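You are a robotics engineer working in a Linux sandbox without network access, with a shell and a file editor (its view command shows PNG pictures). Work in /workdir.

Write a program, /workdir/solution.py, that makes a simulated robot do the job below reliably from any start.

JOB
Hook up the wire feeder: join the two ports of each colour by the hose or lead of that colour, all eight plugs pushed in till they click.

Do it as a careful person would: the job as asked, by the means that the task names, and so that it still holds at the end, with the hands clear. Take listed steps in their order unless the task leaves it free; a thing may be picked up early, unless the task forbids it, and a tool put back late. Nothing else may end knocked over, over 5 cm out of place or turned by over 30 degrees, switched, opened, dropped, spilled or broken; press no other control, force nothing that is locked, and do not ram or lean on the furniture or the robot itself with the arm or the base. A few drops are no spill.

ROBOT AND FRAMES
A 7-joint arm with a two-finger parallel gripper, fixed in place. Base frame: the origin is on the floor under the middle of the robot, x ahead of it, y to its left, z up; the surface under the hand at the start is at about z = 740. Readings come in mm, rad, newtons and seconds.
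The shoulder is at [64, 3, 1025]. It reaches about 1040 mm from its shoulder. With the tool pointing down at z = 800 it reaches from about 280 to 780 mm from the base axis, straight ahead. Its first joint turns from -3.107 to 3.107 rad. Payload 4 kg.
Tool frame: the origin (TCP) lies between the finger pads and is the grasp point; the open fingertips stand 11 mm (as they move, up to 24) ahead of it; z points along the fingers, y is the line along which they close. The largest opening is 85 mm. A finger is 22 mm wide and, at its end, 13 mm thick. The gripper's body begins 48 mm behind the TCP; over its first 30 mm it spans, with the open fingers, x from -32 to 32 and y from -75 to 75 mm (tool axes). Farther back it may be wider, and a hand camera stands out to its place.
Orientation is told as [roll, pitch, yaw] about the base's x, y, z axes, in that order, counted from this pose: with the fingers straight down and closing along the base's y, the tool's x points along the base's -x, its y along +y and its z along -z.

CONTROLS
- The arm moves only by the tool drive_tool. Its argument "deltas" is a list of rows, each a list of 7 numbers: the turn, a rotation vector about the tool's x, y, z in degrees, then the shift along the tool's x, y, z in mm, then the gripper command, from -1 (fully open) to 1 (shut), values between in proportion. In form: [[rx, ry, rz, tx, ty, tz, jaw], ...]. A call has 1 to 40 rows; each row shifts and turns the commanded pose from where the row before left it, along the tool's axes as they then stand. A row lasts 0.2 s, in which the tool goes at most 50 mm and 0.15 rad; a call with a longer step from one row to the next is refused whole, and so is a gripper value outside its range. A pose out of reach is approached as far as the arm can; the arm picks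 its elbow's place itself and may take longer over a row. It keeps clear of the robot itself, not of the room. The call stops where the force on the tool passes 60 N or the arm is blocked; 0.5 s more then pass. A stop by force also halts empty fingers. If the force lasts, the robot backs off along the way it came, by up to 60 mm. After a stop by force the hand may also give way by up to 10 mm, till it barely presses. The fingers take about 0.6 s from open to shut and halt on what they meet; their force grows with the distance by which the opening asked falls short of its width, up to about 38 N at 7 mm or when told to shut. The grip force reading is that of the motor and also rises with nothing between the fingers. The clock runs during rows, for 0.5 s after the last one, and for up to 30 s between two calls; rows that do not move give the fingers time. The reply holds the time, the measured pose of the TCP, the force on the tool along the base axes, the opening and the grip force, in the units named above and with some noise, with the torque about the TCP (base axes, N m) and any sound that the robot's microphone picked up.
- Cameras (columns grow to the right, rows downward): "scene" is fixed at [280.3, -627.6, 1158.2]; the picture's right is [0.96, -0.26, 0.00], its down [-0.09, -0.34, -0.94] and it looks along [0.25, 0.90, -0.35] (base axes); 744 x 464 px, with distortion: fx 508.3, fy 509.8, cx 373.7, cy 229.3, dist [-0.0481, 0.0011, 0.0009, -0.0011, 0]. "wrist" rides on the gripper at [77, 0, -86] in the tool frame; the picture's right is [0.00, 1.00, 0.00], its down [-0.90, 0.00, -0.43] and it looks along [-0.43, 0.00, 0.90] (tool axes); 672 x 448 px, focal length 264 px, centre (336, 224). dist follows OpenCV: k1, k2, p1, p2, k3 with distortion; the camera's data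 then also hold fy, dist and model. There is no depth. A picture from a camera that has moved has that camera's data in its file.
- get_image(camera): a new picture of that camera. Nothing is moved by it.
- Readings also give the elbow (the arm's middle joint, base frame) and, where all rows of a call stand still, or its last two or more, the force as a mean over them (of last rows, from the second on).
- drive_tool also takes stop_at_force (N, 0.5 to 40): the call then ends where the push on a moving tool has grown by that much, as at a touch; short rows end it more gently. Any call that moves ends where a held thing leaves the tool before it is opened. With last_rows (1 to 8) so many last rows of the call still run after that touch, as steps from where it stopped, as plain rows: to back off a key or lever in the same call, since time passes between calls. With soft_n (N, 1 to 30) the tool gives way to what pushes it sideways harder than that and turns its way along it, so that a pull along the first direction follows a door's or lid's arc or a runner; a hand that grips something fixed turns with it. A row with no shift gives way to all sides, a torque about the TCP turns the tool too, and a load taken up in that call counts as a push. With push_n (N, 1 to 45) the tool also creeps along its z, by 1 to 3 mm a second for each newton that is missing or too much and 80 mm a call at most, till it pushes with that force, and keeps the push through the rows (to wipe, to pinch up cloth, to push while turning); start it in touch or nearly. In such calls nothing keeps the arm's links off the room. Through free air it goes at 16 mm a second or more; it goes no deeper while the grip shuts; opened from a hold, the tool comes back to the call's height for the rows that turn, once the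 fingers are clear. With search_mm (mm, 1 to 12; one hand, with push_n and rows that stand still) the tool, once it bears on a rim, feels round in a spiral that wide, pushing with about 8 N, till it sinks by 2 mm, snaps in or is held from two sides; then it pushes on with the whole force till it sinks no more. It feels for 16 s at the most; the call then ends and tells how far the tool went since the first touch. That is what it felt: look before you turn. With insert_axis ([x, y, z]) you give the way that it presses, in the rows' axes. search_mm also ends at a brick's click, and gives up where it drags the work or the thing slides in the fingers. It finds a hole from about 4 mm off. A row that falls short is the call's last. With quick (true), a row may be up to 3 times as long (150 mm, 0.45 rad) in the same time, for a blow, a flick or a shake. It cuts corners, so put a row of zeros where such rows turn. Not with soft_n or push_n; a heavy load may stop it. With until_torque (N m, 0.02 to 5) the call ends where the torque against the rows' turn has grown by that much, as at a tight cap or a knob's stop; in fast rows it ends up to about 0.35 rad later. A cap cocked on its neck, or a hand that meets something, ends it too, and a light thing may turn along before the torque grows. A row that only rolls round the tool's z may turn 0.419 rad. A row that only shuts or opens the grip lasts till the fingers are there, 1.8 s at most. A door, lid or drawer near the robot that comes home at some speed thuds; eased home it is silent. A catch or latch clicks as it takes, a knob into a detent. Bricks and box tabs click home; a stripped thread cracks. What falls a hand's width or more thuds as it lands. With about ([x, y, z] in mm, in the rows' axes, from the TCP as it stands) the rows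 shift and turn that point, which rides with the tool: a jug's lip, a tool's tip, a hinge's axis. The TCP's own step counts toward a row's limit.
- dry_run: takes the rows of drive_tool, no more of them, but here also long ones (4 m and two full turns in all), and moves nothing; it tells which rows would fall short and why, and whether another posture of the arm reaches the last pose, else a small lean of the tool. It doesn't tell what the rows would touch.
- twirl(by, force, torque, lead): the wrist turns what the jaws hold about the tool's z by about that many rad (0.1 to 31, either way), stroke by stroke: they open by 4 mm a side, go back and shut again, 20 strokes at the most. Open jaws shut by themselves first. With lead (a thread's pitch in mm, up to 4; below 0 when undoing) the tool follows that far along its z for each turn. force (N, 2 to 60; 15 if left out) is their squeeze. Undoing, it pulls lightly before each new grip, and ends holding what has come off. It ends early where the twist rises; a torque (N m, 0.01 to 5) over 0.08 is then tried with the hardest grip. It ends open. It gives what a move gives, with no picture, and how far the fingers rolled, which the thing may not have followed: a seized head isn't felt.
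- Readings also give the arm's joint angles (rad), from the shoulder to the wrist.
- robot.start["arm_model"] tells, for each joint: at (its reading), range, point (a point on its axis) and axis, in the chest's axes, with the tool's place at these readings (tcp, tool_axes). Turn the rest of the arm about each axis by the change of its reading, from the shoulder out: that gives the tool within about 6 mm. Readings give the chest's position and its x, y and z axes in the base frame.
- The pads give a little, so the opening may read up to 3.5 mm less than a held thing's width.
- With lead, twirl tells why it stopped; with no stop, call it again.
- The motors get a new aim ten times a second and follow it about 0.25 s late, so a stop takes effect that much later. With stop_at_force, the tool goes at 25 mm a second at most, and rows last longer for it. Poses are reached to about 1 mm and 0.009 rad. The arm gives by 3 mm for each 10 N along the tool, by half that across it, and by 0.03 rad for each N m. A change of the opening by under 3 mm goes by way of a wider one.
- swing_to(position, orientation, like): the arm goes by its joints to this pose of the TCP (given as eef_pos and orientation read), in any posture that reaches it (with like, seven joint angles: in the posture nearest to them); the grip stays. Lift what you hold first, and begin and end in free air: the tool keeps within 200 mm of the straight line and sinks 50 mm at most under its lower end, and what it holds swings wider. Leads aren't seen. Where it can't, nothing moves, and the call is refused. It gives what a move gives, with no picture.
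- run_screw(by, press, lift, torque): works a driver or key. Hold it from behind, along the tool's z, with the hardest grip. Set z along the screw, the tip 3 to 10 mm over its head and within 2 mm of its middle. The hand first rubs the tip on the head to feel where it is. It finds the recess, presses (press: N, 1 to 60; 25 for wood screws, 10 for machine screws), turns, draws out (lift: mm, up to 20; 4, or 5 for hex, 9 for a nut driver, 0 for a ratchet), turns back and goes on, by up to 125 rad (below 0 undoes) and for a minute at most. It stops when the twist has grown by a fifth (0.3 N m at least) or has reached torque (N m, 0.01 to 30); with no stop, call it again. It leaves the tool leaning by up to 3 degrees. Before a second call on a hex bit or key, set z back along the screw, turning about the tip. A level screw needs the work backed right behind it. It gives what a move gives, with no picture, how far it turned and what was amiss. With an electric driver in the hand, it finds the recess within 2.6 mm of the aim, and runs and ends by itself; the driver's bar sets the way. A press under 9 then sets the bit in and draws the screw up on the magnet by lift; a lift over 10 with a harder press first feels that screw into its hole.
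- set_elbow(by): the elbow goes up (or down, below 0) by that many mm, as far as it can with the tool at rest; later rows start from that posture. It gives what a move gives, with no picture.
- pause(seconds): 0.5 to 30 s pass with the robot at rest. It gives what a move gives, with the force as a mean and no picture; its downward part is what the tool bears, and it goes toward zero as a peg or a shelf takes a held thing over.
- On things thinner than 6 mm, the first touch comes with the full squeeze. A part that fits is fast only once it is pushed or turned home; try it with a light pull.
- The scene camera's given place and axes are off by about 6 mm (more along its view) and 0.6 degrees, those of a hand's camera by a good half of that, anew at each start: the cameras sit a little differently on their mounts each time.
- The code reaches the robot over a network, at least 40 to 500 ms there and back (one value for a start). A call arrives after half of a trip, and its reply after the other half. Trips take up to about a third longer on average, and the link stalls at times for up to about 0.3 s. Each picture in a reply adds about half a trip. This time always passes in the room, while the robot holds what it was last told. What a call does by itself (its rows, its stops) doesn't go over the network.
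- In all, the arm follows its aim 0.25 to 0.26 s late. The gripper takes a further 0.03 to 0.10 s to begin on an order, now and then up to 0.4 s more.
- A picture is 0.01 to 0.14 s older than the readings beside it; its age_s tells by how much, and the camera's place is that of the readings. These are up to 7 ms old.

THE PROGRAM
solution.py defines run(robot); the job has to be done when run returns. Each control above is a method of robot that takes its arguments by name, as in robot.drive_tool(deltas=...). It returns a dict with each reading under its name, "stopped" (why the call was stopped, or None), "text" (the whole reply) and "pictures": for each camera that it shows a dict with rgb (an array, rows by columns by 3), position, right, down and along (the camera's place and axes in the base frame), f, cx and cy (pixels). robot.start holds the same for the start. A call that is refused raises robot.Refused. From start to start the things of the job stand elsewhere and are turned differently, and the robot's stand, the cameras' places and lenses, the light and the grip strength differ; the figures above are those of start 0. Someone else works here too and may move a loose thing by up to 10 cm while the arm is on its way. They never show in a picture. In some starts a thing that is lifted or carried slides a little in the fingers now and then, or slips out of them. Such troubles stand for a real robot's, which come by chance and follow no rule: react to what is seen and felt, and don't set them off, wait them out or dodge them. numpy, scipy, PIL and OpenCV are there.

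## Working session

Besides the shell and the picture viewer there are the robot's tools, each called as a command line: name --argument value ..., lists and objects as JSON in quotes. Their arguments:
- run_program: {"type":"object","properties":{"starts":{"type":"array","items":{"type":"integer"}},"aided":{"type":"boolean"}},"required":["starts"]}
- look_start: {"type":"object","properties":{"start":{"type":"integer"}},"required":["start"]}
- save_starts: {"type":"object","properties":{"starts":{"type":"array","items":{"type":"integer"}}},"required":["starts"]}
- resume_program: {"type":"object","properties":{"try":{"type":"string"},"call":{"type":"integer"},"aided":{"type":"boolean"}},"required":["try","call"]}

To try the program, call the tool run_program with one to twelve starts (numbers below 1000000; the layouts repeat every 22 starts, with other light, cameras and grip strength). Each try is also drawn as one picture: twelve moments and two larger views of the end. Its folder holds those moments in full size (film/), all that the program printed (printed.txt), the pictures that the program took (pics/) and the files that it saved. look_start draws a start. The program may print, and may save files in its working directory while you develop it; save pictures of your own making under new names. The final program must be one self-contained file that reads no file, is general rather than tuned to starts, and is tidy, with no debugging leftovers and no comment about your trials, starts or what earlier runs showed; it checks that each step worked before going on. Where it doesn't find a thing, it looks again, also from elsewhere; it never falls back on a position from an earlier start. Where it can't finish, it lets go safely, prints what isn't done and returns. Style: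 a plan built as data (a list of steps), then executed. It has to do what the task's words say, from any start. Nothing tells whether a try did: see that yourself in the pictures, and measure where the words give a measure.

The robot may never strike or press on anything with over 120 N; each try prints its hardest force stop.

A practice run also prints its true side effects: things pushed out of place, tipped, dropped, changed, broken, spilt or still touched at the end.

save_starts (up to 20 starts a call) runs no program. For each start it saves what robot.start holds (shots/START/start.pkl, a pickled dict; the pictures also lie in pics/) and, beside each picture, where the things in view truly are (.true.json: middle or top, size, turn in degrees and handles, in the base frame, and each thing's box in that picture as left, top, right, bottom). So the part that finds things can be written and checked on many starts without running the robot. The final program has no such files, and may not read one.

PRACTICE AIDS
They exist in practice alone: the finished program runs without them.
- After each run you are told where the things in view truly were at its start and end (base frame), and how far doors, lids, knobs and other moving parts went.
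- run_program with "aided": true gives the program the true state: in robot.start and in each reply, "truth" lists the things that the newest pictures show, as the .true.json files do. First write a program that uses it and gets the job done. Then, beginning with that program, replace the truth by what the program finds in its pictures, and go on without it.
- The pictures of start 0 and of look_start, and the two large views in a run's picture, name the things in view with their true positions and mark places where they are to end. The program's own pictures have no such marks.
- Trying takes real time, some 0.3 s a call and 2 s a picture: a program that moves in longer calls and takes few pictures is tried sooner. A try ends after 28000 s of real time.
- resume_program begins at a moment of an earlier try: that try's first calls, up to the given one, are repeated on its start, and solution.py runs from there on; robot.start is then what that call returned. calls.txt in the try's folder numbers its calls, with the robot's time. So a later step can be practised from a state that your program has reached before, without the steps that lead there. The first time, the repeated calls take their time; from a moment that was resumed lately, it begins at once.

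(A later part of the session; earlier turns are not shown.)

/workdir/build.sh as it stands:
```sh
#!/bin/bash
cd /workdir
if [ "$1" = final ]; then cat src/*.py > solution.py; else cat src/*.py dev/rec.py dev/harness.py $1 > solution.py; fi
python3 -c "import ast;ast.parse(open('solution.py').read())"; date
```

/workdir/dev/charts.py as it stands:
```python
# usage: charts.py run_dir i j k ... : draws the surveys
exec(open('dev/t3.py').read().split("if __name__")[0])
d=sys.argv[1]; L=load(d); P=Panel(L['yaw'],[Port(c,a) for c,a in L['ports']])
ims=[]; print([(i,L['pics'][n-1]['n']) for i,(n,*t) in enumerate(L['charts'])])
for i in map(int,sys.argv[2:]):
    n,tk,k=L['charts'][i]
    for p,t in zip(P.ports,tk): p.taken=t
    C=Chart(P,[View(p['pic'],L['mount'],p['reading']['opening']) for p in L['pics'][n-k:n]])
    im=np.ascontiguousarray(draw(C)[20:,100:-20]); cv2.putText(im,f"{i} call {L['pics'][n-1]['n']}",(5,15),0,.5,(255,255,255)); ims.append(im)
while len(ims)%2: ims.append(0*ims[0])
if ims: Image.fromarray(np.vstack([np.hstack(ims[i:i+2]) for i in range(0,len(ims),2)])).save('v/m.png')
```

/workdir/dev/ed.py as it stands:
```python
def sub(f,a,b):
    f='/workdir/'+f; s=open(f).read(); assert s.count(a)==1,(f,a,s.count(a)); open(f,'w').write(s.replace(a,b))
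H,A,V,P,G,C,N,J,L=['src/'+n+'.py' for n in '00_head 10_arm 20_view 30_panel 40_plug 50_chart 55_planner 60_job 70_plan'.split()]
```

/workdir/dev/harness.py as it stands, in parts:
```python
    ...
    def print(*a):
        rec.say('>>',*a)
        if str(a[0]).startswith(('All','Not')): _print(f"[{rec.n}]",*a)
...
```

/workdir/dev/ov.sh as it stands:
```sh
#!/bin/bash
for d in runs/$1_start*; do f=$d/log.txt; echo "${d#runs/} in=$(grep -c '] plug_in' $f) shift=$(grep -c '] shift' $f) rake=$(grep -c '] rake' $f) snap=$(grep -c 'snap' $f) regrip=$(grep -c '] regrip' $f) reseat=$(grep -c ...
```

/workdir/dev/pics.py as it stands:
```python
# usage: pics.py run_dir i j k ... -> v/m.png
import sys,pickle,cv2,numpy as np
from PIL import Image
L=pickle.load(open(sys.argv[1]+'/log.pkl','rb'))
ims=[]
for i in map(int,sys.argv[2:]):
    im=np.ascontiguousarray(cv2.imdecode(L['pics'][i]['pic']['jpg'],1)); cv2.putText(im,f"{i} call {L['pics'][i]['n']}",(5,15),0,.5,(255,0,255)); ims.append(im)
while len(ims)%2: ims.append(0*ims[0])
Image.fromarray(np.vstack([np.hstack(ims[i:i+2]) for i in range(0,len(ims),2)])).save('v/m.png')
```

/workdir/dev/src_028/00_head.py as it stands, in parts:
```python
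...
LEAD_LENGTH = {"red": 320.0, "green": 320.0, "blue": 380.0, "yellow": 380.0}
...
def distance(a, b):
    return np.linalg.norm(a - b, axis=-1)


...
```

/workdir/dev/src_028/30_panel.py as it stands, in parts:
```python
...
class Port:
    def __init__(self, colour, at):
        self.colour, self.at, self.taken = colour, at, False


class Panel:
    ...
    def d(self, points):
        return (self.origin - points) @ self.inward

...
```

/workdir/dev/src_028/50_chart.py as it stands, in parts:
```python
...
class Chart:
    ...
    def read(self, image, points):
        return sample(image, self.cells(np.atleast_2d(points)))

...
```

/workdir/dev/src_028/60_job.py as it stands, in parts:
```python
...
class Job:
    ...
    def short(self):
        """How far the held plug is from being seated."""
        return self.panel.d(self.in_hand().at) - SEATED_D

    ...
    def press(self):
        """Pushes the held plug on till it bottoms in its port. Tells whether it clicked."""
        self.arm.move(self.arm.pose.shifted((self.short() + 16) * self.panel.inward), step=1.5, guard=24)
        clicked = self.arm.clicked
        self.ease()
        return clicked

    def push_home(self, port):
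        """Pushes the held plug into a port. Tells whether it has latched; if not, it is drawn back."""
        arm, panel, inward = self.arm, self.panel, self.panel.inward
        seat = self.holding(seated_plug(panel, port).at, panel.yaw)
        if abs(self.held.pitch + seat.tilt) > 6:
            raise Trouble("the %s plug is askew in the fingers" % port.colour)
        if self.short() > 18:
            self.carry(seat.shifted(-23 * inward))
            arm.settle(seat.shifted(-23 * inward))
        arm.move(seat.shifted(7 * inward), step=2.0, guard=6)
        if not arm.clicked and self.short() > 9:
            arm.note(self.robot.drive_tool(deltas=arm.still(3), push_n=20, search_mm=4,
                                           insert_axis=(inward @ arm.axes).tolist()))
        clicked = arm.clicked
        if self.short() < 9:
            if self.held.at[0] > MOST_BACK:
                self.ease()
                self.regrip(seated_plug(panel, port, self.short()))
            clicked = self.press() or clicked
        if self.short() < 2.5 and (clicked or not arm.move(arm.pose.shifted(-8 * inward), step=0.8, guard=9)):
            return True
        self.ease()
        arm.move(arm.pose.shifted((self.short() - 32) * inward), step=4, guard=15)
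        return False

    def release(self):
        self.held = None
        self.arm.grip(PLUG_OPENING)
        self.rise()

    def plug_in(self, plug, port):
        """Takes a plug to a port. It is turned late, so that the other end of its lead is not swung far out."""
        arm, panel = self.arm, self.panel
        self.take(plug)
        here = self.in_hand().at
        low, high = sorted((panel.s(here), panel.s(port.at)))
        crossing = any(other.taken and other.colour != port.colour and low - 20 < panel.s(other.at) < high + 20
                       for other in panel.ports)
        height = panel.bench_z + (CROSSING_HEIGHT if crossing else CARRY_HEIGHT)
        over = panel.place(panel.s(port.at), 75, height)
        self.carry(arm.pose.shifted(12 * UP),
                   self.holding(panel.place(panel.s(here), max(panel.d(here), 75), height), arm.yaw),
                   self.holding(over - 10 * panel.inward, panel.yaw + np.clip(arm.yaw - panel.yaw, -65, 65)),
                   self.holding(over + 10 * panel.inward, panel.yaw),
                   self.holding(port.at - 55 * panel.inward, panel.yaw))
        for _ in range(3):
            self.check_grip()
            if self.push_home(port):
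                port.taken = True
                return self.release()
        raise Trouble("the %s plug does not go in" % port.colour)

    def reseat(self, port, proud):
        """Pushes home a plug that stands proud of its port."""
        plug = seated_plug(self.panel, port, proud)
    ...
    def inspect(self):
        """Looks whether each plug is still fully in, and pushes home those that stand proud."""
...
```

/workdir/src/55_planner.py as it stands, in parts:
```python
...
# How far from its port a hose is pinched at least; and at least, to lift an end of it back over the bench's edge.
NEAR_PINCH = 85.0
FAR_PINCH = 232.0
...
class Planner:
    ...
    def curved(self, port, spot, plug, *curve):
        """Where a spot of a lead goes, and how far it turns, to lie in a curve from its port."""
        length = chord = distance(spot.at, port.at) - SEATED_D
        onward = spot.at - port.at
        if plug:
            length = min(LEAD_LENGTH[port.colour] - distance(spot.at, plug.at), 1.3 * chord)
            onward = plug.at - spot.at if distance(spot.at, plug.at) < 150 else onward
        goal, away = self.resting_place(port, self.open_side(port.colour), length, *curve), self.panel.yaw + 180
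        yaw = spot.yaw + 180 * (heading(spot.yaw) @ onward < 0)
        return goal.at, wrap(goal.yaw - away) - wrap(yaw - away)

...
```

```bash
cd /workdir && cat > dev/t15.py <<'E'
import re,glob,numpy as np,sys
rows=[]
for f in sorted(glob.glob('runs/02[4-9]_start*/log.txt')+glob.glob('runs/03*_start*/log.txt')):
    seated={}; cur=None; last=None; chart=''
    for l in open(f):
        if not l.startswith('['): continue
        if 'chart_from ->' in l: chart=l
        m=re.search(r"plug_in \('(\w+)', \(.*?\), '->', \((-?\d+),",l)
        if m: last=(m[1],int(m[2])); cur=None
        if 'push_home -> (True' in l: seated.setdefault(last[0],[]).append(last[1])
        m=re.search(r"\] shift \('(\w+)', \((-?\d+), (-?\d+), [\d.]+\), (-?\d+), [\d.]+, '->', \((-?\d+), (-?\d+), [\d.]+\), (-?\d+)",l)
        if m:
            c=m[1]; a=np.array([int(m[2]),int(m[3])]); b=np.array([int(m[5]),int(m[6])])
            cur=None
            if seated.get(c):
                p=np.array([seated[c][0],21]); seen=not re.search(c[0]+r'\[\]',chart)
                cur=[f[5:-8],c,np.linalg.norm(a-p),np.linalg.norm(b-p),int(m[4]),int(m[7]),seen,'ok']; rows.append(cur)
        if '>>' in l and cur is not None and 'RESCUE' not in l and 'All eight' not in l and 'inspect' not in l: cur[-1]=l.split(': ',1)[-1].strip()[:30]; cur=None
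print(len(rows))
for lo,hi in((0,110),(110,140),(140,180),(180,230),(230,400)):
    R=[r for r in rows if lo<=r[2]<hi]
    print(lo,hi,len(R),'snag',sum('snag' in r[-1] for r in R),'other',sum(r[-1]!='ok' and 'snag' not in r[-1] for r in R))
for r in sorted(rows,key=lambda r:r[2]):
    if r[2]<180 or r[-1]!='ok': print(r[0],r[1],round(r[2]),round(r[3]),round(r[3]/r[2],2),*r[4:])
E
python3 dev/t15.py
```

```text
249
0 110 20 snag 19 other 1
110 140 20 snag 15 other 1
140 180 41 snag 9 other 1
180 230 64 snag 19 other 0
230 400 104 snag 0 other 2
027_start165 yellow 3 178 59.21 1 80 False something is under the fingers
027_start165 yellow 64 218 3.38 -20 57 False the hand or the lead has snagg
027_start106 red 66 94 1.42 19 21 True the hand or the lead has snagg
028_start175 red 69 95 1.37 16 39 True the hand or the lead has snagg
027_start165 yellow 71 217 3.05 -30 -122 False the hand or the lead has snagg
028_start169 green 76 105 1.37 34 28 True the hand or the lead has snagg
028_start169 green 78 107 1.38 35 29 True the hand or the lead has snagg
027_start165 yellow 84 218 2.59 135 56 False the hand or the lead has snagg
027_start165 yellow 84 218 2.58 137 57 False the hand or the lead has snagg
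027_start165 yellow 85 218 2.57 136 55 False the hand or the lead has snagg
027_start165 yellow 88 217 2.47 132 55 False the hand or the lead has snagg
026_start107 green 96 100 1.04 4 30 False the hand or the lead has snagg
025_start77 yellow 97 97 1.0 -9 53 False the hand or the lead has snagg
026_start107 green 101 105 1.04 -2 28 False the hand or the lead has snagg
026_start121 yellow 102 106 1.04 164 211 False the hand or the lead has snagg
026_start109 red 104 125 1.21 35 60 True the hand or the lead has snagg
028_start175 red 107 131 1.23 32 64 True the hand or the lead has snagg
025_start71 yellow 107 109 1.02 163 212 False the hand or the lead has snagg
028_start169 green 108 122 1.13 39 76 True the hand or the lead has snagg
026_start107 green 110 112 1.02 -6 35 False the hand or the lead has snagg
025_start93 yellow 112 113 1.01 -14 42 False the hand or the lead has snagg
026_start137 yellow 113 115 1.02 -7 37 False the hand or the lead has snagg
026_start107 green 114 116 1.02 -11 37 False the hand or the lead has snagg
027_start165 yellow 115 219 1.91 130 52 False the hand or the lead has snagg
025_start77 yellow 115 119 1.03 169 212 False the hand or the lead has snagg
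025_start71 yellow 116 118 1.02 -6 33 False the hand or the lead has snagg
027_start165 yellow 116 218 1.87 123 53 False the hand or the lead has snagg
027_start165 yellow 117 219 1.87 133 51 False the hand or the lead has snagg
027_start165 yellow 118 218 1.85 121 53 False the hand or the lead has snagg
026_start121 yellow 118 121 1.02 -9 34 False the hand or the lead has snagg
025_start93 yellow 118 121 1.02 -15 34 False the hand or the lead has snagg
027_start165 yellow 120 218 1.82 128 52 False the hand or the lead has snagg
026_start107 green 125 126 1.0 -5 41 False the lead has slipped out of th
028_start175 red 128 145 1.14 -102 -100 True the hand or the lead has snagg
025_start77 yellow 128 128 1.0 -1 43 False the hand or the lead has snagg
026_start109 red 131 145 1.11 -108 -100 True ok
028_start169 green 133 143 1.07 88 104 True ok
028_start175 red 135 154 1.14 89 82 True ok
028_start179 red 136 156 1.15 67 48 True the hand or the lead has snagg
028_start175 red 136 142 1.05 55 73 True ok
024_start81 red 140 167 1.19 78 46 True the hand or the lead has snagg
026_start121 green 140 160 1.14 -89 -133 True ok
026_start107 green 143 143 1.0 23 49 False something is under the fingers
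025_start99 green 144 165 1.14 -88 -132 True ok
028_start165 green 146 168 1.15 -91 -131 True ok
028_start187 green 147 169 1.15 86 47 True ok
025_start71 yellow 149 143 0.96 3 59 False the hand or the lead has snagg
025_start93 yellow 149 144 0.97 9 59 False the hand or the lead has snagg
028_start175 red 150 161 1.07 97 90 True ok
025_start71 yellow 152 149 0.98 7 52 False the hand or the lead has snagg
026_start121 green 153 154 1.01 -108 -92 True ok
026_start107 green 154 181 1.17 -29 83 True the hand or the lead has snagg
026_start121 yellow 155 153 0.98 2 47 False ok
025_start104 red 160 160 1.0 61 88 True ok
028_start187 green 161 162 1.01 -107 -90 True ok
028_start187 green 161 157 0.98 -104 -90 True ok
025_start99 green 162 162 1.0 -108 -90 True ok
026_start107 green 162 187 1.16 -8 88 True the hand or the lead has snagg
025_start104 red 163 175 1.08 50 56 True ok
025_start104 red 165 158 0.96 -102 -134 False ok
028_start176 green 166 164 0.99 118 110 True ok
025_start104 red 166 185 1.11 68 53 True ok
025_start77 yellow 167 161 0.96 11 58 False the hand or the lead has snagg
027_start165 green 167 168 1.01 -106 -90 True ok
025_start104 blue 168 184 1.09 -108 -125 True ok
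025_start104 red 169 188 1.12 -86 -110 True ok
025_start77 green 169 170 1.01 -110 -90 True ok
026_start107 green 169 192 1.13 -18 90 True the hand or the lead has snagg
027_start165 green 169 171 1.01 -106 -76 True ok
025_start104 red 170 175 1.03 -100 -110 True ok
027_start143 green 170 172 1.01 80 90 True ok
026_start101 red 170 180 1.06 -64 -90 True ok
026_start109 red 171 177 1.04 125 90 True ok
025_start104 red 171 180 1.05 64 68 True ok
026_start121 yellow 171 164 0.96 6 60 False ok
028_start165 green 172 177 1.03 -116 -95 True ok
025_start77 red 173 199 1.15 -83 -58 True ok
027_start143 red 175 194 1.11 -81 -70 True ok
027_start165 red 175 193 1.1 95 110 True ok
026_start121 green 176 173 0.98 -113 -90 True ok
026_start121 yellow 178 172 0.97 9 55 False the hand or the lead has snagg
026_start107 green 184 207 1.13 -39 90 True the hand or the lead has snagg
025_start93 yellow 184 178 0.97 -6 57 False the hand or the lead has snagg
025_start71 yellow 185 171 0.93 3 76 False the hand or the lead has snagg
025_start71 yellow 185 171 0.93 5 76 False the hand or the lead has snagg
025_start99 yellow 191 185 0.97 6 53 False the hand or the lead has snagg
026_start107 green 191 214 1.12 -20 90 True the hand or the lead has snagg
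026_start107 green 191 213 1.12 -47 90 True the hand or the lead has snagg
025_start77 yellow 194 188 0.97 0 54 False the hand or the lead has snagg
026_start107 green 194 217 1.12 -16 90 True the hand or the lead has snagg
026_start107 green 195 217 1.11 -40 90 True the hand or the lead has snagg
025_start93 yellow 197 179 0.91 3 82 False the hand or the lead has snagg
026_start107 green 198 221 1.12 -19 90 True the hand or the lead has snagg
026_start107 green 199 212 1.07 -25 90 True the hand or the lead has snagg
025_start77 yellow 199 192 0.96 0 56 False the hand or the lead has snagg
024_start77 yellow 204 196 0.96 -2 57 False the hand or the lead has snagg
026_start121 yellow 205 194 0.95 -2 65 False the hand or the lead has snagg
028_start179 red 216 247 1.14 -80 -110 True the hand or the lead has snagg
026_start107 green 223 238 1.07 -36 90 True the hand or the lead has snagg
026_start107 green 229 232 1.01 -25 90 True the hand or the lead has snagg
026_start121 yellow 241 217 0.9 98 90 False the lead has slipped out of th
026_start121 yellow 241 212 0.88 98 90 False something is under the fingers
```

```bash
cd /workdir && python3 dev/charts.py runs/028_start179 2 3 5 9 && cp v/m.png v/m1.png && grep -A12 '^\[118 235s\] plug_in' runs/028_start179/log.txt | cut -c1-200
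```

```text
[(0, 28), (1, 56), (2, 90), (3, 118), (4, 135), (5, 154), (6, 175), (7, 192), (8, 208), (9, 229), (10, 259), (11, 278), (12, 308), (13, 333), (14, 354), (15, 390), (16, 412)]
[118 235s] plug_in ('red', (-53, 139, 748.7), '->', (88, 0, 779.7))
   119 240.0 drive 14  p[443.7, 134.6, 859.4] o[-0.1, -12.0, -77.8] F[-0.1, 0.3, -0.2] w28.6 q6=-0.944 q7=-2.358 
   120 picture 33 wrist
[120 240s] fit 1 (-54, 140, 747.4) -0.5 1.0 err None
   121 241.9 drive 4  p[511.1, 146.5, 819.5] o[-0.1, -11.9, -78.3] F[0.0, 0.5, -0.5] w28.6 q6=-0.96 q7=-2.32 
   122 picture 34 wrist
[122 242s] fit 2 (-54, 140, 748.6) -0.9 1.0 err None
[122 242s] measure -> ((-54, 140, 748.7), 0, 'tilt', 12.0, 'w', 28.0, 'roll', 0.0, 'perch', False)
   123 243.5 drive 2  p[509.7, 148.0, 798.6] o[0.1, -11.9, -79.2] F[0.3, -0.1, 0.2] w28.6 q6=-0.913 q7=-2.365 
   124 244.6 drive 2  p[510.6, 147.6, 797.9] o[0.1, -11.9, -79.2] F[-1.3, -0.1, 0.5] w28.6 q6=-0.909 q7=-2.363 
   125 246.4 drive 6 stop_at_force=4 p[511.6, 148.6, 779.3] o[0.1, -11.9, -79.2] F[-0.7, -0.2, -0.1] w28.6 q6=-0.874 q7=-2.384 stopped in row 6: the force on the tool changed by as much as was asked; 
[125 246s] come_down -> 14.0
[125 246s] >> connect: something is under the fingers beside the red plug
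```

View /workdir/v/m1.png

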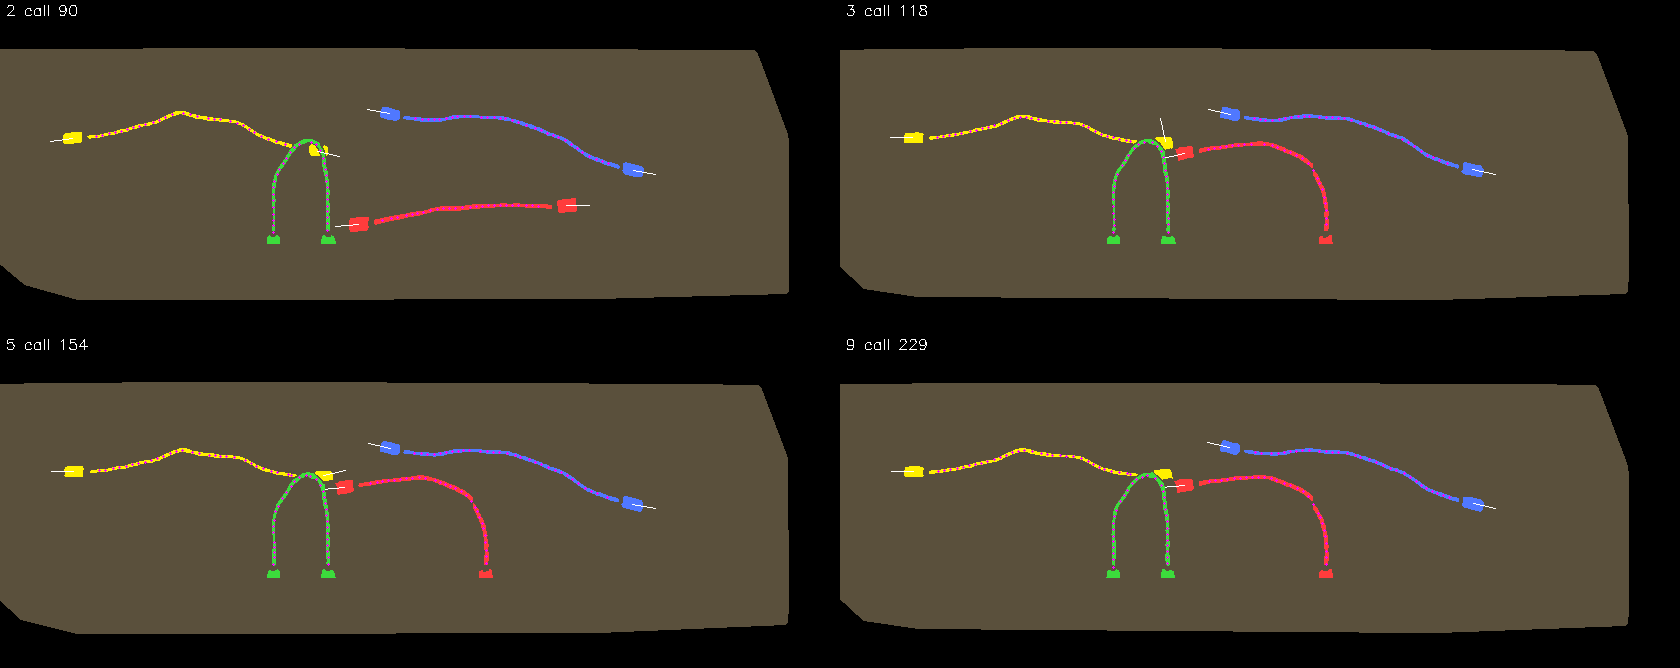

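```bash
cd /workdir && python3 - <<'E'
exec(open('dev/ed.py').read())
sub(N,"NEAR_PINCH = 85.0","NEAR_PINCH = 150.0")
sub(N,"""            length = min(LEAD_LENGTH[port.colour] - distance(spot.at, plug.at), 1.3 * chord)
""","""            longest = chord * np.interp(chord, (130, 230), (1.1, 1.3))
            length = min(LEAD_LENGTH[port.colour] - distance(spot.at, plug.at), longest)
""")
sub(P,"self.colour, self.at, self.taken = colour, at, False","self.colour, self.at, self.taken, self.clicked = colour, at, False, False")
sub(J,"""        \"\"\"Pushes the held plug into a port. Tells whether it has latched; if not, it is drawn back.\"\"\"""",
"""        \"\"\"Pushes the held plug into a port. Tells whether it clicked or bears a pull; if not, it is drawn back.\"\"\"""")
sub(J,"""        clicked = arm.clicked
        if self.short() < 9:""","""        port.clicked = arm.clicked
        if self.short() < 9:""")
sub(J,"""            clicked = self.press() or clicked
        if self.short() < 2.5 and (clicked or not""","""            port.clicked |= self.press()
        if self.short() < 2.5 and (port.clicked or not""")
sub(J,"""                port.taken = True
                return self.release()
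        raise""","""                port.taken = True
                self.release()
                if not port.clicked:
                    self.inspect()
                return
        raise""")
E
grep -n 'clicked' src/*.py; awk 'length>120{print FILENAME": "FNR": "length}' src/*.py; grep -c 'press -> (False' runs/02[5-8]_start*/log.txt | grep -v ':0'
```

```text
src/10_arm.py:96:    def clicked(self):
src/30_panel.py:5:        self.colour, self.at, self.taken, self.clicked = colour, at, False, False
src/60_job.py:248:        """Pushes the held plug on till it bottoms in its port. Tells whether it clicked."""
src/60_job.py:250:        clicked = self.arm.clicked
src/60_job.py:252:        return clicked
src/60_job.py:255:        """Pushes the held plug into a port. Tells whether it clicked or bears a pull; if not, it is drawn back."""
src/60_job.py:264:        if not arm.clicked and self.short() > 9:
src/60_job.py:267:        port.clicked = arm.clicked
src/60_job.py:272:            port.clicked |= self.press()
src/60_job.py:273:        if self.short() < 2.5 and (port.clicked or not arm.move(arm.pose.shifted(-8 * inward), step=0.8, guard=9)):
src/60_job.py:304:                if not port.clicked:
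runs/025_start104/log.txt:1
runs/025_start71/log.txt:2
runs/025_start74/log.txt:1
runs/025_start77/log.txt:1
runs/025_start90/log.txt:1
runs/025_start93/log.txt:1
runs/025_start97/log.txt:1
runs/026_start100/log.txt:1
runs/026_start107/log.txt:4
runs/026_start115/log.txt:1
runs/026_start121/log.txt:1
runs/026_start126/log.txt:5
runs/027_start108/log.txt:1
runs/027_start165/log.txt:1
runs/027_start92/log.txt:1
runs/028_start165/log.txt:1
runs/028_start169/log.txt:1
runs/028_start175/log.txt:2
runs/028_start178/log.txt:2
```

```bash
cd /workdir && ./build.sh && cp -r src dev/src_029
```

```text
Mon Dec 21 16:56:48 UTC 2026
```

run_program --starts '[169,180,182,183,184,185,186,167,168,171,172,174]'

```text
start 169: the program ran to its end; ended at 837 s after 427 calls; force stops 0; side effects: none; picture: runs/029_start169/film.png
truly, at the start (base frame, mm): red water hose middle [602.0, 356.0, 744.0]; red hose plug middle [596.0, 519.0, 749.0], turned 4.0 degrees; red hose plug middle [618.0, 194.0, 749.0], turned -176.0 degrees; blue water hose middle [457.0, 349.0, 744.0]; blue hose plug middle [476.0, 541.0, 749.0], turned -1.0 degrees; blue hose plug middle [470.0, 156.0, 749.0], turned 179.0 degrees; green gas hose middle [597.0, -48.0, 744.0]; green hose plug middle [619.0, 113.0, 749.0], turned -6.0 degrees; green hose plug middle [583.0, -210.0, 749.0], turned 174.0 degrees; yellow control lead middle [514.0, 24.0, 744.0]; yellow plug middle [549.0, 214.0, 749.0], turned -5.0 degrees; yellow plug middle [512.0, -169.0, 749.0], turned 174.0 degrees
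truly, at the end (base frame, mm): red water hose middle [547.0, 325.0, 772.0]; red hose plug middle [637.0, 365.0, 780.0], turned -90.0 degrees; red hose plug middle [637.0, 287.0, 780.0], turned -90.0 degrees; blue water hose middle [541.0, 327.0, 767.0]; blue hose plug middle [637.0, 425.0, 780.0], turned -90.0 degrees; blue hose plug middle [637.0, 229.0, 780.0], turned -91.0 degrees; green gas hose middle [547.0, 82.0, 768.0]; green hose plug middle [637.0, 113.0, 780.0], turned -90.0 degrees; green hose plug middle [637.0, 40.0, 780.0], turned -90.0 degrees; yellow control lead middle [543.0, 63.0, 767.0]; yellow plug middle [637.0, 170.0, 780.0], turned -89.0 degrees; yellow plug middle [637.0, -40.0, 780.0], turned -90.0 degrees
[427] All eight plugs are in.

start 180: the program ran to its end; ended at 615 s after 286 calls; force stops 0; side effects: none; picture: runs/029_start180/film.png
truly, at the start (base frame, mm): red water hose middle [553.0, 362.0, 744.0]; red hose plug middle [540.0, 524.0, 749.0], turned 6.0 degrees; red hose plug middle [576.0, 201.0, 749.0], turned -174.0 degrees; blue water hose middle [473.0, 448.0, 744.0]; blue hose plug middle [464.0, 641.0, 749.0], turned 7.0 degrees; blue hose plug middle [513.0, 259.0, 749.0], turned -173.0 degrees; green gas hose middle [498.0, 109.0, 744.0]; green hose plug middle [454.0, 265.0, 749.0], turned 17.0 degrees; green hose plug middle [550.0, -45.0, 749.0], turned -163.0 degrees; yellow control lead middle [498.0, -62.0, 744.0]; yellow plug middle [469.0, 129.0, 749.0], turned 14.0 degrees; yellow plug middle [559.0, -245.0, 749.0], turned -166.0 degrees
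truly, at the end (base frame, mm): red water hose middle [547.0, 326.0, 772.0]; red hose plug middle [637.0, 365.0, 780.0], turned -90.0 degrees; red hose plug middle [637.0, 287.0, 780.0], turned -89.0 degrees; blue water hose middle [541.0, 327.0, 767.0]; blue hose plug middle [637.0, 425.0, 780.0], turned -90.0 degrees; blue hose plug middle [637.0, 229.0, 780.0], turned -91.0 degrees; green gas hose middle [546.0, 79.0, 771.0]; green hose plug middle [637.0, 113.0, 780.0], turned -90.0 degrees; green hose plug middle [637.0, 40.0, 780.0], turned -90.0 degrees; yellow control lead middle [543.0, 67.0, 766.0]; yellow plug middle [637.0, 171.0, 780.0], turned -90.0 degrees; yellow plug middle [637.0, -39.0, 780.0], turned -91.0 degrees
[286] All eight plugs are in.

start 182: the program ran to its end; ended at 754 s after 326 calls; force stops 0; side effects: none; picture: runs/029_start182/film.png
truly, at the start (base frame, mm): red water hose middle [362.0, 264.0, 744.0]; red hose plug middle [299.0, 414.0, 749.0], turned 24.0 degrees; red hose plug middle [433.0, 118.0, 749.0], turned -156.0 degrees; blue water hose middle [212.0, 324.0, 744.0]; blue hose plug middle [89.0, 473.0, 749.0], turned 45.0 degrees; blue hose plug middle [359.0, 198.0, 749.0], turned -136.0 degrees; green gas hose middle [709.0, 124.0, 744.0]; green hose plug middle [578.0, 221.0, 749.0], turned 55.0 degrees; green hose plug middle [844.0, 35.0, 749.0], turned -125.0 degrees; yellow control lead middle [614.0, 172.0, 746.0]; yellow plug middle [451.0, 278.0, 749.0], turned 62.0 degrees; yellow plug middle [792.0, 99.0, 749.0], turned -118.0 degrees
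truly, at the end (base frame, mm): red water hose middle [369.0, 334.0, 772.0]; red hose plug middle [405.0, 426.0, 780.0], turned -45.0 degrees; red hose plug middle [460.0, 371.0, 780.0], turned -44.0 degrees; blue water hose middle [363.0, 331.0, 767.0]; blue hose plug middle [362.0, 469.0, 780.0], turned -45.0 degrees; blue hose plug middle [500.0, 330.0, 780.0], turned -46.0 degrees; green gas hose middle [542.0, 160.0, 770.0]; green hose plug middle [583.0, 248.0, 780.0], turned -46.0 degrees; green hose plug middle [635.0, 196.0, 780.0], turned -44.0 degrees; yellow control lead middle [556.0, 145.0, 771.0]; yellow plug middle [542.0, 288.0, 780.0], turned -43.0 degrees; yellow plug middle [690.0, 140.0, 780.0], turned -47.0 degrees
[326] All eight plugs are in.

start 183: the program ran to its end; ended at 102 s after 58 calls; force stops 0; side effects: none; picture: runs/029_start183/film.png
truly, at the start (base frame, mm): red water hose middle [572.0, 444.0, 744.0]; red hose plug middle [617.0, 600.0, 749.0], turned -14.0 degrees; red hose plug middle [536.0, 285.0, 749.0], turned 166.0 degrees; blue water hose middle [404.0, 374.0, 744.0]; blue hose plug middle [436.0, 565.0, 749.0], turned -5.0 degrees; blue hose plug middle [405.0, 181.0, 749.0], turned 175.0 degrees; green gas hose middle [537.0, -53.0, 744.0]; green hose plug middle [564.0, 107.0, 749.0], turned -8.0 degrees; green hose plug middle [519.0, -215.0, 749.0], turned 172.0 degrees; yellow control lead middle [430.0, -37.0, 744.0]; yellow plug middle [485.0, 148.0, 749.0], turned -12.0 degrees; yellow plug middle [406.0, -229.0, 749.0], turned 168.0 degrees
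truly, at the end (base frame, mm): red water hose middle [572.0, 444.0, 744.0]; red hose plug middle [536.0, 285.0, 749.0], turned 166.0 degrees; blue water hose middle [404.0, 374.0, 744.0]; blue hose plug middle [436.0, 565.0, 749.0], turned -5.0 degrees; blue hose plug middle [405.0, 181.0, 749.0], turned 175.0 degrees; green gas hose middle [537.0, -53.0, 744.0]; green hose plug middle [564.0, 107.0, 749.0], turned -8.0 degrees; green hose plug middle [519.0, -215.0, 749.0], turned 172.0 degrees; yellow control lead middle [430.0, -37.0, 744.0]; yellow plug middle [485.0, 148.0, 749.0], turned -12.0 degrees; yellow plug middle [406.0, -229.0, 749.0], turned 168.0 degrees
[58] Not done: the ports and leads were not found, and no lead is hooked up.

start 184: the program ran to its end; ended at 697 s after 323 calls; force stops 0; side effects: none; picture: runs/029_start184/film.png
truly, at the start (base frame, mm): red water hose middle [614.0, 376.0, 744.0]; red hose plug middle [664.0, 531.0, 749.0], turned -16.0 degrees; red hose plug middle [573.0, 219.0, 749.0], turned 164.0 degrees; blue water hose middle [401.0, 331.0, 744.0]; blue hose plug middle [426.0, 523.0, 749.0], turned -2.0 degrees; blue hose plug middle [410.0, 138.0, 749.0], turned 178.0 degrees; green gas hose middle [486.0, 4.0, 744.0]; green hose plug middle [491.0, 166.0, 749.0], turned 0.0 degrees; green hose plug middle [491.0, -159.0, 749.0], turned 180.0 degrees; yellow control lead middle [620.0, -15.0, 744.0]; yellow plug middle [623.0, 178.0, 749.0], turned 4.0 degrees; yellow plug middle [649.0, -206.0, 749.0], turned -176.0 degrees
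truly, at the end (base frame, mm): red water hose middle [547.0, 325.0, 770.0]; red hose plug middle [638.0, 365.0, 780.0], turned -90.0 degrees; red hose plug middle [638.0, 287.0, 780.0], turned -90.0 degrees; blue water hose middle [540.0, 328.0, 773.0]; blue hose plug middle [638.0, 425.0, 780.0], turned -90.0 degrees; blue hose plug middle [637.0, 229.0, 780.0], turned -91.0 degrees; green gas hose middle [546.0, 79.0, 771.0]; green hose plug middle [637.0, 113.0, 780.0], turned -90.0 degrees; green hose plug middle [637.0, 40.0, 780.0], turned -90.0 degrees; yellow control lead middle [543.0, 64.0, 768.0]; yellow plug middle [637.0, 170.0, 780.0], turned -89.0 degrees; yellow plug middle [637.0, -40.0, 780.0], turned -91.0 degrees
[323] All eight plugs are in.

start 185: the program ran to its end; ended at 774 s after 347 calls; force stops 0; side effects: none; picture: runs/029_start185/film.png
truly, at the start (base frame, mm): red water hose middle [577.0, 449.0, 744.0]; red hose plug middle [574.0, 612.0, 749.0], turned 3.0 degrees; red hose plug middle [589.0, 287.0, 749.0], turned -177.0 degrees; blue water hose middle [474.0, 436.0, 744.0]; blue hose plug middle [435.0, 625.0, 749.0], turned 17.0 degrees; blue hose plug middle [544.0, 256.0, 749.0], turned -164.0 degrees; green gas hose middle [620.0, -65.0, 744.0]; green hose plug middle [608.0, 97.0, 749.0], turned 6.0 degrees; green hose plug middle [641.0, -226.0, 749.0], turned -174.0 degrees; yellow control lead middle [472.0, 80.0, 744.0]; yellow plug middle [436.0, 270.0, 749.0], turned 16.0 degrees; yellow plug middle [539.0, -101.0, 749.0], turned -164.0 degrees
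truly, at the end (base frame, mm): red water hose middle [547.0, 325.0, 773.0]; red hose plug middle [638.0, 365.0, 780.0], turned -90.0 degrees; red hose plug middle [638.0, 287.0, 780.0], turned -90.0 degrees; blue water hose middle [541.0, 327.0, 767.0]; blue hose plug middle [638.0, 425.0, 780.0], turned -90.0 degrees; blue hose plug middle [637.0, 229.0, 780.0], turned -91.0 degrees; green gas hose middle [547.0, 76.0, 767.0]; green hose plug middle [637.0, 113.0, 780.0], turned -90.0 degrees; green hose plug middle [637.0, 39.0, 780.0], turned -89.0 degrees; yellow control lead middle [542.0, 65.0, 771.0]; yellow plug middle [637.0, 170.0, 780.0], turned -89.0 degrees; yellow plug middle [637.0, -40.0, 780.0], turned -91.0 degrees
[347] All eight plugs are in.

start 186: the program ran to its end; ended at 781 s after 374 calls; force stops 0; side effects: none; picture: runs/029_start186/film.png
truly, at the start (base frame, mm): red water hose middle [349.0, 394.0, 744.0]; red hose plug middle [245.0, 519.0, 749.0], turned 41.0 degrees; red hose plug middle [460.0, 276.0, 749.0], turned -139.0 degrees; blue water hose middle [284.0, 297.0, 744.0]; blue hose plug middle [165.0, 449.0, 749.0], turned 43.0 degrees; blue hose plug middle [426.0, 167.0, 749.0], turned -137.0 degrees; green gas hose middle [652.0, 115.0, 744.0]; green hose plug middle [539.0, 232.0, 749.0], turned 45.0 degrees; green hose plug middle [770.0, 3.0, 749.0], turned -135.0 degrees; yellow control lead middle [518.0, 46.0, 744.0]; yellow plug middle [367.0, 167.0, 749.0], turned 56.0 degrees; yellow plug middle [686.0, -49.0, 749.0], turned -124.0 degrees
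truly, at the end (base frame, mm): red water hose middle [370.0, 333.0, 771.0]; red hose plug middle [405.0, 426.0, 780.0], turned -45.0 degrees; red hose plug middle [460.0, 370.0, 780.0], turned -44.0 degrees; blue water hose middle [363.0, 331.0, 767.0]; blue hose plug middle [362.0, 468.0, 780.0], turned -45.0 degrees; blue hose plug middle [500.0, 330.0, 780.0], turned -46.0 degrees; green gas hose middle [543.0, 160.0, 768.0]; green hose plug middle [583.0, 248.0, 780.0], turned -45.0 degrees; green hose plug middle [635.0, 196.0, 780.0], turned -45.0 degrees; yellow control lead middle [550.0, 147.0, 770.0]; yellow plug middle [542.0, 289.0, 780.0], turned -44.0 degrees; yellow plug middle [691.0, 140.0, 780.0], turned -45.0 degrees
[374] All eight plugs are in.

start 167: the program ran to its end; ended at 697 s after 337 calls; force stops 0; side effects: none; picture: runs/029_start167/film.png
truly, at the start (base frame, mm): red water hose middle [581.0, 456.0, 744.0]; red hose plug middle [568.0, 618.0, 749.0], turned 6.0 degrees; red hose plug middle [603.0, 294.0, 749.0], turned -174.0 degrees; blue water hose middle [488.0, 470.0, 744.0]; blue hose plug middle [503.0, 662.0, 749.0], turned 0.0 degrees; blue hose plug middle [506.0, 277.0, 749.0], turned -180.0 degrees; green gas hose middle [563.0, 3.0, 744.0]; green hose plug middle [570.0, 165.0, 749.0], turned -1.0 degrees; green hose plug middle [565.0, -159.0, 749.0], turned 179.0 degrees; yellow control lead middle [493.0, -68.0, 744.0]; yellow plug middle [452.0, 121.0, 749.0], turned 17.0 degrees; yellow plug middle [564.0, -247.0, 749.0], turned -163.0 degrees
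truly, at the end (base frame, mm): red water hose middle [547.0, 326.0, 772.0]; red hose plug middle [638.0, 365.0, 780.0], turned -90.0 degrees; red hose plug middle [637.0, 287.0, 780.0], turned -90.0 degrees; blue water hose middle [541.0, 325.0, 766.0]; blue hose plug middle [637.0, 424.0, 780.0], turned -89.0 degrees; blue hose plug middle [638.0, 229.0, 780.0], turned -90.0 degrees; green gas hose middle [547.0, 79.0, 768.0]; green hose plug middle [637.0, 113.0, 780.0], turned -91.0 degrees; green hose plug middle [637.0, 40.0, 780.0], turned -90.0 degrees; yellow control lead middle [542.0, 66.0, 770.0]; yellow plug middle [637.0, 171.0, 780.0], turned -89.0 degrees; yellow plug middle [637.0, -40.0, 780.0], turned -91.0 degrees
[337] All eight plugs are in.

start 168: the program ran to its end; ended at 752 s after 315 calls; force stops 0; side effects: none; picture: runs/029_start168/film.png
truly, at the start (base frame, mm): red water hose middle [586.0, 373.0, 744.0]; red hose plug middle [611.0, 534.0, 749.0], turned -7.0 degrees; red hose plug middle [570.0, 211.0, 749.0], turned 173.0 degrees; blue water hose middle [474.0, 468.0, 744.0]; blue hose plug middle [502.0, 659.0, 749.0], turned -4.0 degrees; blue hose plug middle [478.0, 275.0, 749.0], turned 176.0 degrees; green gas hose middle [527.0, 0.0, 744.0]; green hose plug middle [470.0, 153.0, 749.0], turned 22.0 degrees; green hose plug middle [592.0, -149.0, 749.0], turned -158.0 degrees; yellow control lead middle [601.0, -63.0, 744.0]; yellow plug middle [626.0, 128.0, 749.0], turned -3.0 degrees; yellow plug middle [607.0, -257.0, 749.0], turned 177.0 degrees
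truly, at the end (base frame, mm): red water hose middle [547.0, 325.0, 771.0]; red hose plug middle [638.0, 365.0, 780.0], turned -90.0 degrees; red hose plug middle [638.0, 287.0, 780.0], turned -90.0 degrees; blue water hose middle [541.0, 327.0, 767.0]; blue hose plug middle [638.0, 425.0, 780.0], turned -90.0 degrees; blue hose plug middle [637.0, 229.0, 780.0], turned -91.0 degrees; green gas hose middle [546.0, 79.0, 771.0]; green hose plug middle [637.0, 113.0, 780.0], turned -91.0 degrees; green hose plug middle [638.0, 40.0, 780.0], turned -90.0 degrees; yellow control lead middle [543.0, 68.0, 766.0]; yellow plug middle [637.0, 171.0, 780.0], turned -90.0 degrees; yellow plug middle [637.0, -40.0, 780.0], turned -90.0 degrees
[315] All eight plugs are in.

start 171: the program ran to its end; ended at 657 s after 334 calls; force stops 0; side effects: none; picture: runs/029_start171/film.png
truly, at the start (base frame, mm): red water hose middle [341.0, 478.0, 744.0]; red hose plug middle [237.0, 602.0, 749.0], turned 42.0 degrees; red hose plug middle [453.0, 359.0, 749.0], turned -138.0 degrees; blue water hose middle [286.0, 417.0, 744.0]; blue hose plug middle [180.0, 578.0, 749.0], turned 38.0 degrees; blue hose plug middle [418.0, 275.0, 749.0], turned -142.0 degrees; green gas hose middle [511.0, 127.0, 744.0]; green hose plug middle [378.0, 219.0, 749.0], turned 57.0 degrees; green hose plug middle [650.0, 42.0, 749.0], turned -123.0 degrees; yellow control lead middle [673.0, 65.0, 744.0]; yellow plug middle [517.0, 178.0, 749.0], turned 59.0 degrees; yellow plug middle [846.0, -21.0, 749.0], turned -121.0 degrees
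truly, at the end (base frame, mm): red water hose middle [368.0, 335.0, 771.0]; red hose plug middle [404.0, 426.0, 780.0], turned -46.0 degrees; red hose plug middle [460.0, 371.0, 780.0], turned -45.0 degrees; blue water hose middle [364.0, 330.0, 767.0]; blue hose plug middle [362.0, 468.0, 780.0], turned -45.0 degrees; blue hose plug middle [501.0, 330.0, 780.0], turned -45.0 degrees; green gas hose middle [542.0, 160.0, 768.0]; green hose plug middle [583.0, 248.0, 780.0], turned -45.0 degrees; green hose plug middle [635.0, 196.0, 780.0], turned -45.0 degrees; yellow control lead middle [550.0, 147.0, 771.0]; yellow plug middle [542.0, 289.0, 780.0], turned -45.0 degrees; yellow plug middle [691.0, 140.0, 780.0], turned -45.0 degrees
[334] All eight plugs are in.

start 172: the program ran to its end; ended at 732 s after 337 calls; force stops 0; side effects: none; picture: runs/029_start172/film.png
truly, at the start (base frame, mm): red water hose middle [627.0, 449.0, 744.0]; red hose plug middle [666.0, 607.0, 749.0], turned -12.0 degrees; red hose plug middle [597.0, 290.0, 749.0], turned 168.0 degrees; blue water hose middle [511.0, 471.0, 744.0]; blue hose plug middle [521.0, 664.0, 749.0], turned 2.0 degrees; blue hose plug middle [533.0, 279.0, 749.0], turned -178.0 degrees; green gas hose middle [575.0, -6.0, 744.0]; green hose plug middle [571.0, 157.0, 749.0], turned 3.0 degrees; green hose plug middle [588.0, -168.0, 749.0], turned -177.0 degrees; yellow control lead middle [444.0, -7.0, 744.0]; yellow plug middle [502.0, 177.0, 749.0], turned -13.0 degrees; yellow plug middle [418.0, -198.0, 749.0], turned 167.0 degrees
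truly, at the end (base frame, mm): red water hose middle [547.0, 325.0, 770.0]; red hose plug middle [638.0, 365.0, 780.0], turned -90.0 degrees; red hose plug middle [637.0, 287.0, 780.0], turned -90.0 degrees; blue water hose middle [541.0, 327.0, 766.0]; blue hose plug middle [638.0, 425.0, 780.0], turned -90.0 degrees; blue hose plug middle [638.0, 229.0, 780.0], turned -90.0 degrees; green gas hose middle [547.0, 79.0, 768.0]; green hose plug middle [637.0, 113.0, 780.0], turned -90.0 degrees; green hose plug middle [637.0, 40.0, 780.0], turned -90.0 degrees; yellow control lead middle [542.0, 65.0, 771.0]; yellow plug middle [637.0, 170.0, 780.0], turned -89.0 degrees; yellow plug middle [637.0, -40.0, 780.0], turned -91.0 degrees
[337] All eight plugs are in.

start 174: the program ran to its end; ended at 575 s after 285 calls; force stops 0; side effects: none; picture: runs/029_start174/film.png
truly, at the start (base frame, mm): red water hose middle [436.0, 331.0, 744.0]; red hose plug middle [474.0, 489.0, 749.0], turned -12.0 degrees; red hose plug middle [407.0, 171.0, 749.0], turned 168.0 degrees; blue water hose middle [543.0, 443.0, 744.0]; blue hose plug middle [584.0, 632.0, 749.0], turned -7.0 degrees; blue hose plug middle [534.0, 251.0, 749.0], turned 173.0 degrees; green gas hose middle [464.0, 111.0, 744.0]; green hose plug middle [438.0, 271.0, 749.0], turned 11.0 degrees; green hose plug middle [499.0, -48.0, 749.0], turned -169.0 degrees; yellow control lead middle [521.0, 54.0, 744.0]; yellow plug middle [486.0, 244.0, 749.0], turned 15.0 degrees; yellow plug middle [587.0, -127.0, 749.0], turned -165.0 degrees
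truly, at the end (base frame, mm): red water hose middle [497.0, 375.0, 772.0]; red hose plug middle [587.0, 415.0, 780.0], turned -90.0 degrees; red hose plug middle [587.0, 337.0, 780.0], turned -90.0 degrees; blue water hose middle [491.0, 377.0, 767.0]; blue hose plug middle [587.0, 475.0, 780.0], turned -90.0 degrees; blue hose plug middle [587.0, 279.0, 780.0], turned -90.0 degrees; green gas hose middle [497.0, 128.0, 768.0]; green hose plug middle [587.0, 163.0, 780.0], turned -90.0 degrees; green hose plug middle [587.0, 90.0, 780.0], turned -90.0 degrees; yellow control lead middle [492.0, 115.0, 771.0]; yellow plug middle [587.0, 221.0, 780.0], turned -89.0 degrees; yellow plug middle [587.0, 10.0, 780.0], turned -90.0 degrees
[285] All eight plugs are in.
```

```bash
cd /workdir && dev/ov.sh 029 8; cut -c1-170 runs/029_start183/log.txt | head -50; python3 dev/pics.py runs/029_start183 0 1 2 3 4 5
```

```text
029_start167 in=10 shift=2 rake=0 snap=8 regrip=2 reseat=0 thud=0 proud=-0.1 -0.1 0.4 -0.2 0.2 -0.2 0.2 0.3 
      [130 274s] >> connect: the green plug does not sit well in the fingers
      [229 474s] >> connect: the blue plug does not lie as it was charted
029_start168 in=8 shift=3 rake=0 snap=8 regrip=0 reseat=0 thud=0 proud=-0.3 -0.4 0.4 0.1 0.3 0.3 0.2 0.2 
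029_start169 in=9 shift=2 rake=0 snap=8 regrip=0 reseat=0 thud=0 proud=-0.1 -0.3 0.4 -0.1 0.6 0.1 0.2 0.1 
      [40 94s] >> connect: the red plug does not sit well in the fingers
      [146 296s] >> connect: there is no place to take hold of the green lead
      [162 320s] >> connect: there is no place to take hold of the green lead
      [178 344s] >> connect: there is no place to take hold of the green lead
      [194 368s] >> connect: there is no place to take hold of the green lead
      [210 393s] >> connect: there is no place to take hold of the green lead
      [226 418s] >> connect: there is no place to take hold of the green lead
029_start171 in=8 shift=3 rake=0 snap=8 regrip=1 reseat=0 thud=0 proud=-0.2 -0.2 -0.2 -0.5 0.3 -0.2 0.5 -0.2 
029_start172 in=9 shift=3 rake=0 snap=8 regrip=2 reseat=0 thud=0 proud=-0.1 -0.1 -0.1 -0.2 0.1 0.6 -0.1 -0.1 
      [190 423s] >> connect: something is under the fingers beside the blue plug
029_start174 in=8 shift=2 rake=0 snap=8 regrip=1 reseat=0 thud=0 proud=0.1 -0.3 -0.2 0.0 -0.5 -0.3 -0.2 -0.2 
029_start180 in=8 shift=2 rake=0 snap=8 regrip=0 reseat=0 thud=0 proud=0.1 -0.2 0.2 -0.2 0.6 0.6 -0.1 -0.3 
029_start182 in=8 shift=2 rake=1 snap=8 regrip=1 reseat=0 thud=0 proud=0.2 -0.0 0.2 0.1 0.2 -0.0 0.2 0.2 
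029_start183 in=0 shift=0 rake=0 snap=0 regrip=0 reseat=0 thud=0 proud=
      [15 36s] >> find_ports: the arm fell short
      [29 58s] >> find_ports: the arm fell short
      [43 79s] >> find_ports: the arm fell short
      [57 100s] >> find_ports: the arm fell short
      [58 102s] >> Not done: the ports and leads were not found, and no lead is hooked up.
029_start184 in=8 shift=3 rake=0 snap=8 regrip=1 reseat=0 thud=0 proud=0.2 0.1 0.5 0.3 0.8 0.5 0.6 0.3 
029_start185 in=9 shift=4 rake=0 snap=8 regrip=1 reseat=0 thud=0 proud=-0.1 0.6 0.1 -0.7 0.1 -0.2 0.3 0.1 
      [55 128s] >> RESCUE red plug_in 200 (612, 67, 749.2)
      [110 253s] >> connect: the hand or the lead has snagged
      [131 295s] >> connect: the fingers do not hold the green plug by its barrel
029_start186 in=8 shift=6 rake=0 snap=8 regrip=1 reseat=0 thud=0 proud=0.2 -0.1 0.1 -0.3 0.1 0.2 0.5 0.7 
   1 5.1 swing 0  p[560.2, 99.5, 1169.5] o[-0.4, -57.1, 10.5] F[-1.0, -0.7, -0.5] w85.3 q6=0.279 q7=2.557 
   2 15.9 swing 0  p[480.4, 199.8, 1050.1] o[0.0, -10.2, 10.1] F[0.5, 0.8, -1.0] w85.3 q6=-1.255 q7=-0.709 
   3 17.3 drive 4  p[415.9, 194.3, 1009.8] o[-0.2, -20.1, 19.9] F[0.8, 0.8, -0.9] w85.3 q6=-0.808 q7=-0.576 
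   4 picture 0 wrist
   5 19.7 drive 8  p[517.5, 30.5, 888.4] o[0.0, -26.6, -0.6] F[-0.8, 1.4, -0.2] w85.3 q6=-0.3 q7=-1.129 
   6 picture 1 wrist
   7 21.9 drive 7  p[519.2, 78.4, 858.0] o[0.2, -26.9, -35.7] F[-0.3, -1.0, -0.4] w85.3 q6=-0.625 q7=-1.946 
   8 picture 2 wrist
   9 25.1 drive 12  p[535.4, 44.7, 858.6] o[0.3, -30.1, 34.4] F[0.2, 0.3, -0.3] w85.3 q6=0.234 q7=-1.456 
   10 picture 3 wrist
   11 29.4 drive 15  p[566.3, 178.2, 851.2] o[0.0, -4.9, -0.4] F[0.3, 0.4, 0.6] w85.3 q6=1.035 q7=-2.894 
   12 picture 4 wrist
   13 33.3 drive 15  p[531.3, 231.9, 857.9] o[-0.3, -27.0, 34.4] F[-0.6, 0.0, -0.8] w85.3 q6=0.284 q7=-1.944 
   14 picture 5 wrist
   15 36.3 drive 12  p[531.2, 301.8, 858.1] o[-0.4, -27.0, -11.4] F[-1.0, 0.0, 0.5] w85.3 q6=1.278 q7=-3.063 
[15 36s] >> find_ports: the arm fell short
   16 37.8 drive 4  p[502.8, 302.0, 892.8] o[-0.3, -27.0, -11.4] F[0.5, -0.6, -0.1] w85.3 q6=1.361 q7=-3.06 
   17 39.5 drive 6  p[415.8, 193.1, 1008.4] o[0.6, -20.1, 19.7] F[-0.3, -0.1, 0.0] w85.3 q6=1.333 q7=-2.229 
   18 picture 6 wrist
   19 41.9 drive 8  p[517.2, 3.0, 888.9] o[0.1, -27.0, -0.8] F[0.3, 1.1, 0.4] w85.3 q6=1.019 q7=-1.785 
   20 picture 7 wrist
   21 44.1 drive 7  p[520.0, 51.8, 858.6] o[0.0, -27.3, -35.6] F[0.3, 0.0, -0.2] w85.3 q6=0.956 q7=-2.873 
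   22 picture 8 wrist
   23 47.6 drive 12  p[540.2, 5.8, 844.1] o[0.0, -30.3, 34.4] F[0.4, 0.5, -0.4] w85.3 q6=1.127 q7=-0.984 
   24 picture 9 wrist
   25 51.6 drive 15  p[567.1, 153.5, 849.8] o[-0.2, -4.9, -0.6] F[-0.1, -0.6, -0.3] w85.3 q6=1.497 q7=-2.548 
   26 picture 10 wrist
   27 55.3 drive 15  p[530.4, 205.0, 858.8] o[0.1, -27.0, 34.2] F[-0.2, -0.4, -0.2] w85.3 q6=1.309 q7=-1.595 
   28 picture 11 wrist
   29 58.2 drive 12  p[530.0, 282.7, 857.6] o[-0.3, -26.9, -14.8] F[0.1, 0.4, 0.6] w85.3 q6=1.566 q7=-3.067 
[29 58s] >> find_ports: the arm fell short
   30 59.5 drive 4  p[502.8, 282.3, 892.6] o[-0.3, -26.9, -14.8] F[-0.5, 0.1, -0.3] w85.3 q6=1.607 q7=-3.046 
   31 61.5 drive 7  p[417.5, 193.6, 1009.7] o[0.3, -20.2, 20.0] F[0.6, 0.2, -0.2] w85.3 q6=1.682 q7=-2.058 
   32 picture 12 wrist
   33 63.8 drive 7  p[518.3, 79.0, 888.8] o[0.0, -27.0, -0.2] F[-0.4, 0.0, 0.4] w85.3 q6=1.45 q7=-2.011 
   34 picture 13 wrist
   35 66.0 drive 7  p[519.8, 127.9, 858.5] o[0.0, -27.1, -35.7] F[0.0, 0.0, 0.0] w85.3 q6=1.396 q7=-3.061 
   36 picture 14 wrist
   37 69.1 drive 12  p[531.3, 100.7, 878.3] o[-0.2, -29.9, 34.5] F[0.3, -0.4, -0.2] w85.3 q6=1.662 q7=-1.295 
   38 picture 15 wrist
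   39 73.0 drive 15  p[566.7, 229.4, 850.6] o[-0.1, -5.0, -0.5] F[0.6, 0.0, 0.3] w85.3 q6=1.669 q7=-2.714 
   40 picture 16 wrist
   41 76.8 drive 15  p[531.1, 280.8, 859.1] o[0.2, -26.9, 34.4] F[0.4, -0.5, -0.4] w85.3 q6=1.51 q7=-1.868 
   42 picture 17 wrist
   43 79.0 drive 12  p[532.1, 343.6, 858.2] o[0.1, -27.1, -6.8] F[0.7, 0.4, 0.3] w85.3 q6=1.443 q7=-3.06 
[43 79s] >> find_ports: the arm fell short
   44 80.3 drive 4  p[503.6, 343.1, 893.8] o[0.3, -27.0, -6.7] F[0.8, -0.3, 0.4] w85.3 q6=1.489 q7=-3.051 
   45 82.3 drive 7  p[415.5, 194.2, 1009.7] o[0.3, -19.9, 19.7] F[0.2, -1.0, 1.0] w85.3 q6=1.632 q7=-2.091 
   46 picture 18 wrist
   47 84.9 drive 9  p[517.0, -45.6, 889.5] o[0.2, -27.1, -0.3] F[-0.4, 0.7, -0.3] w85.3 q6=1.377 q7=-1.635 
```

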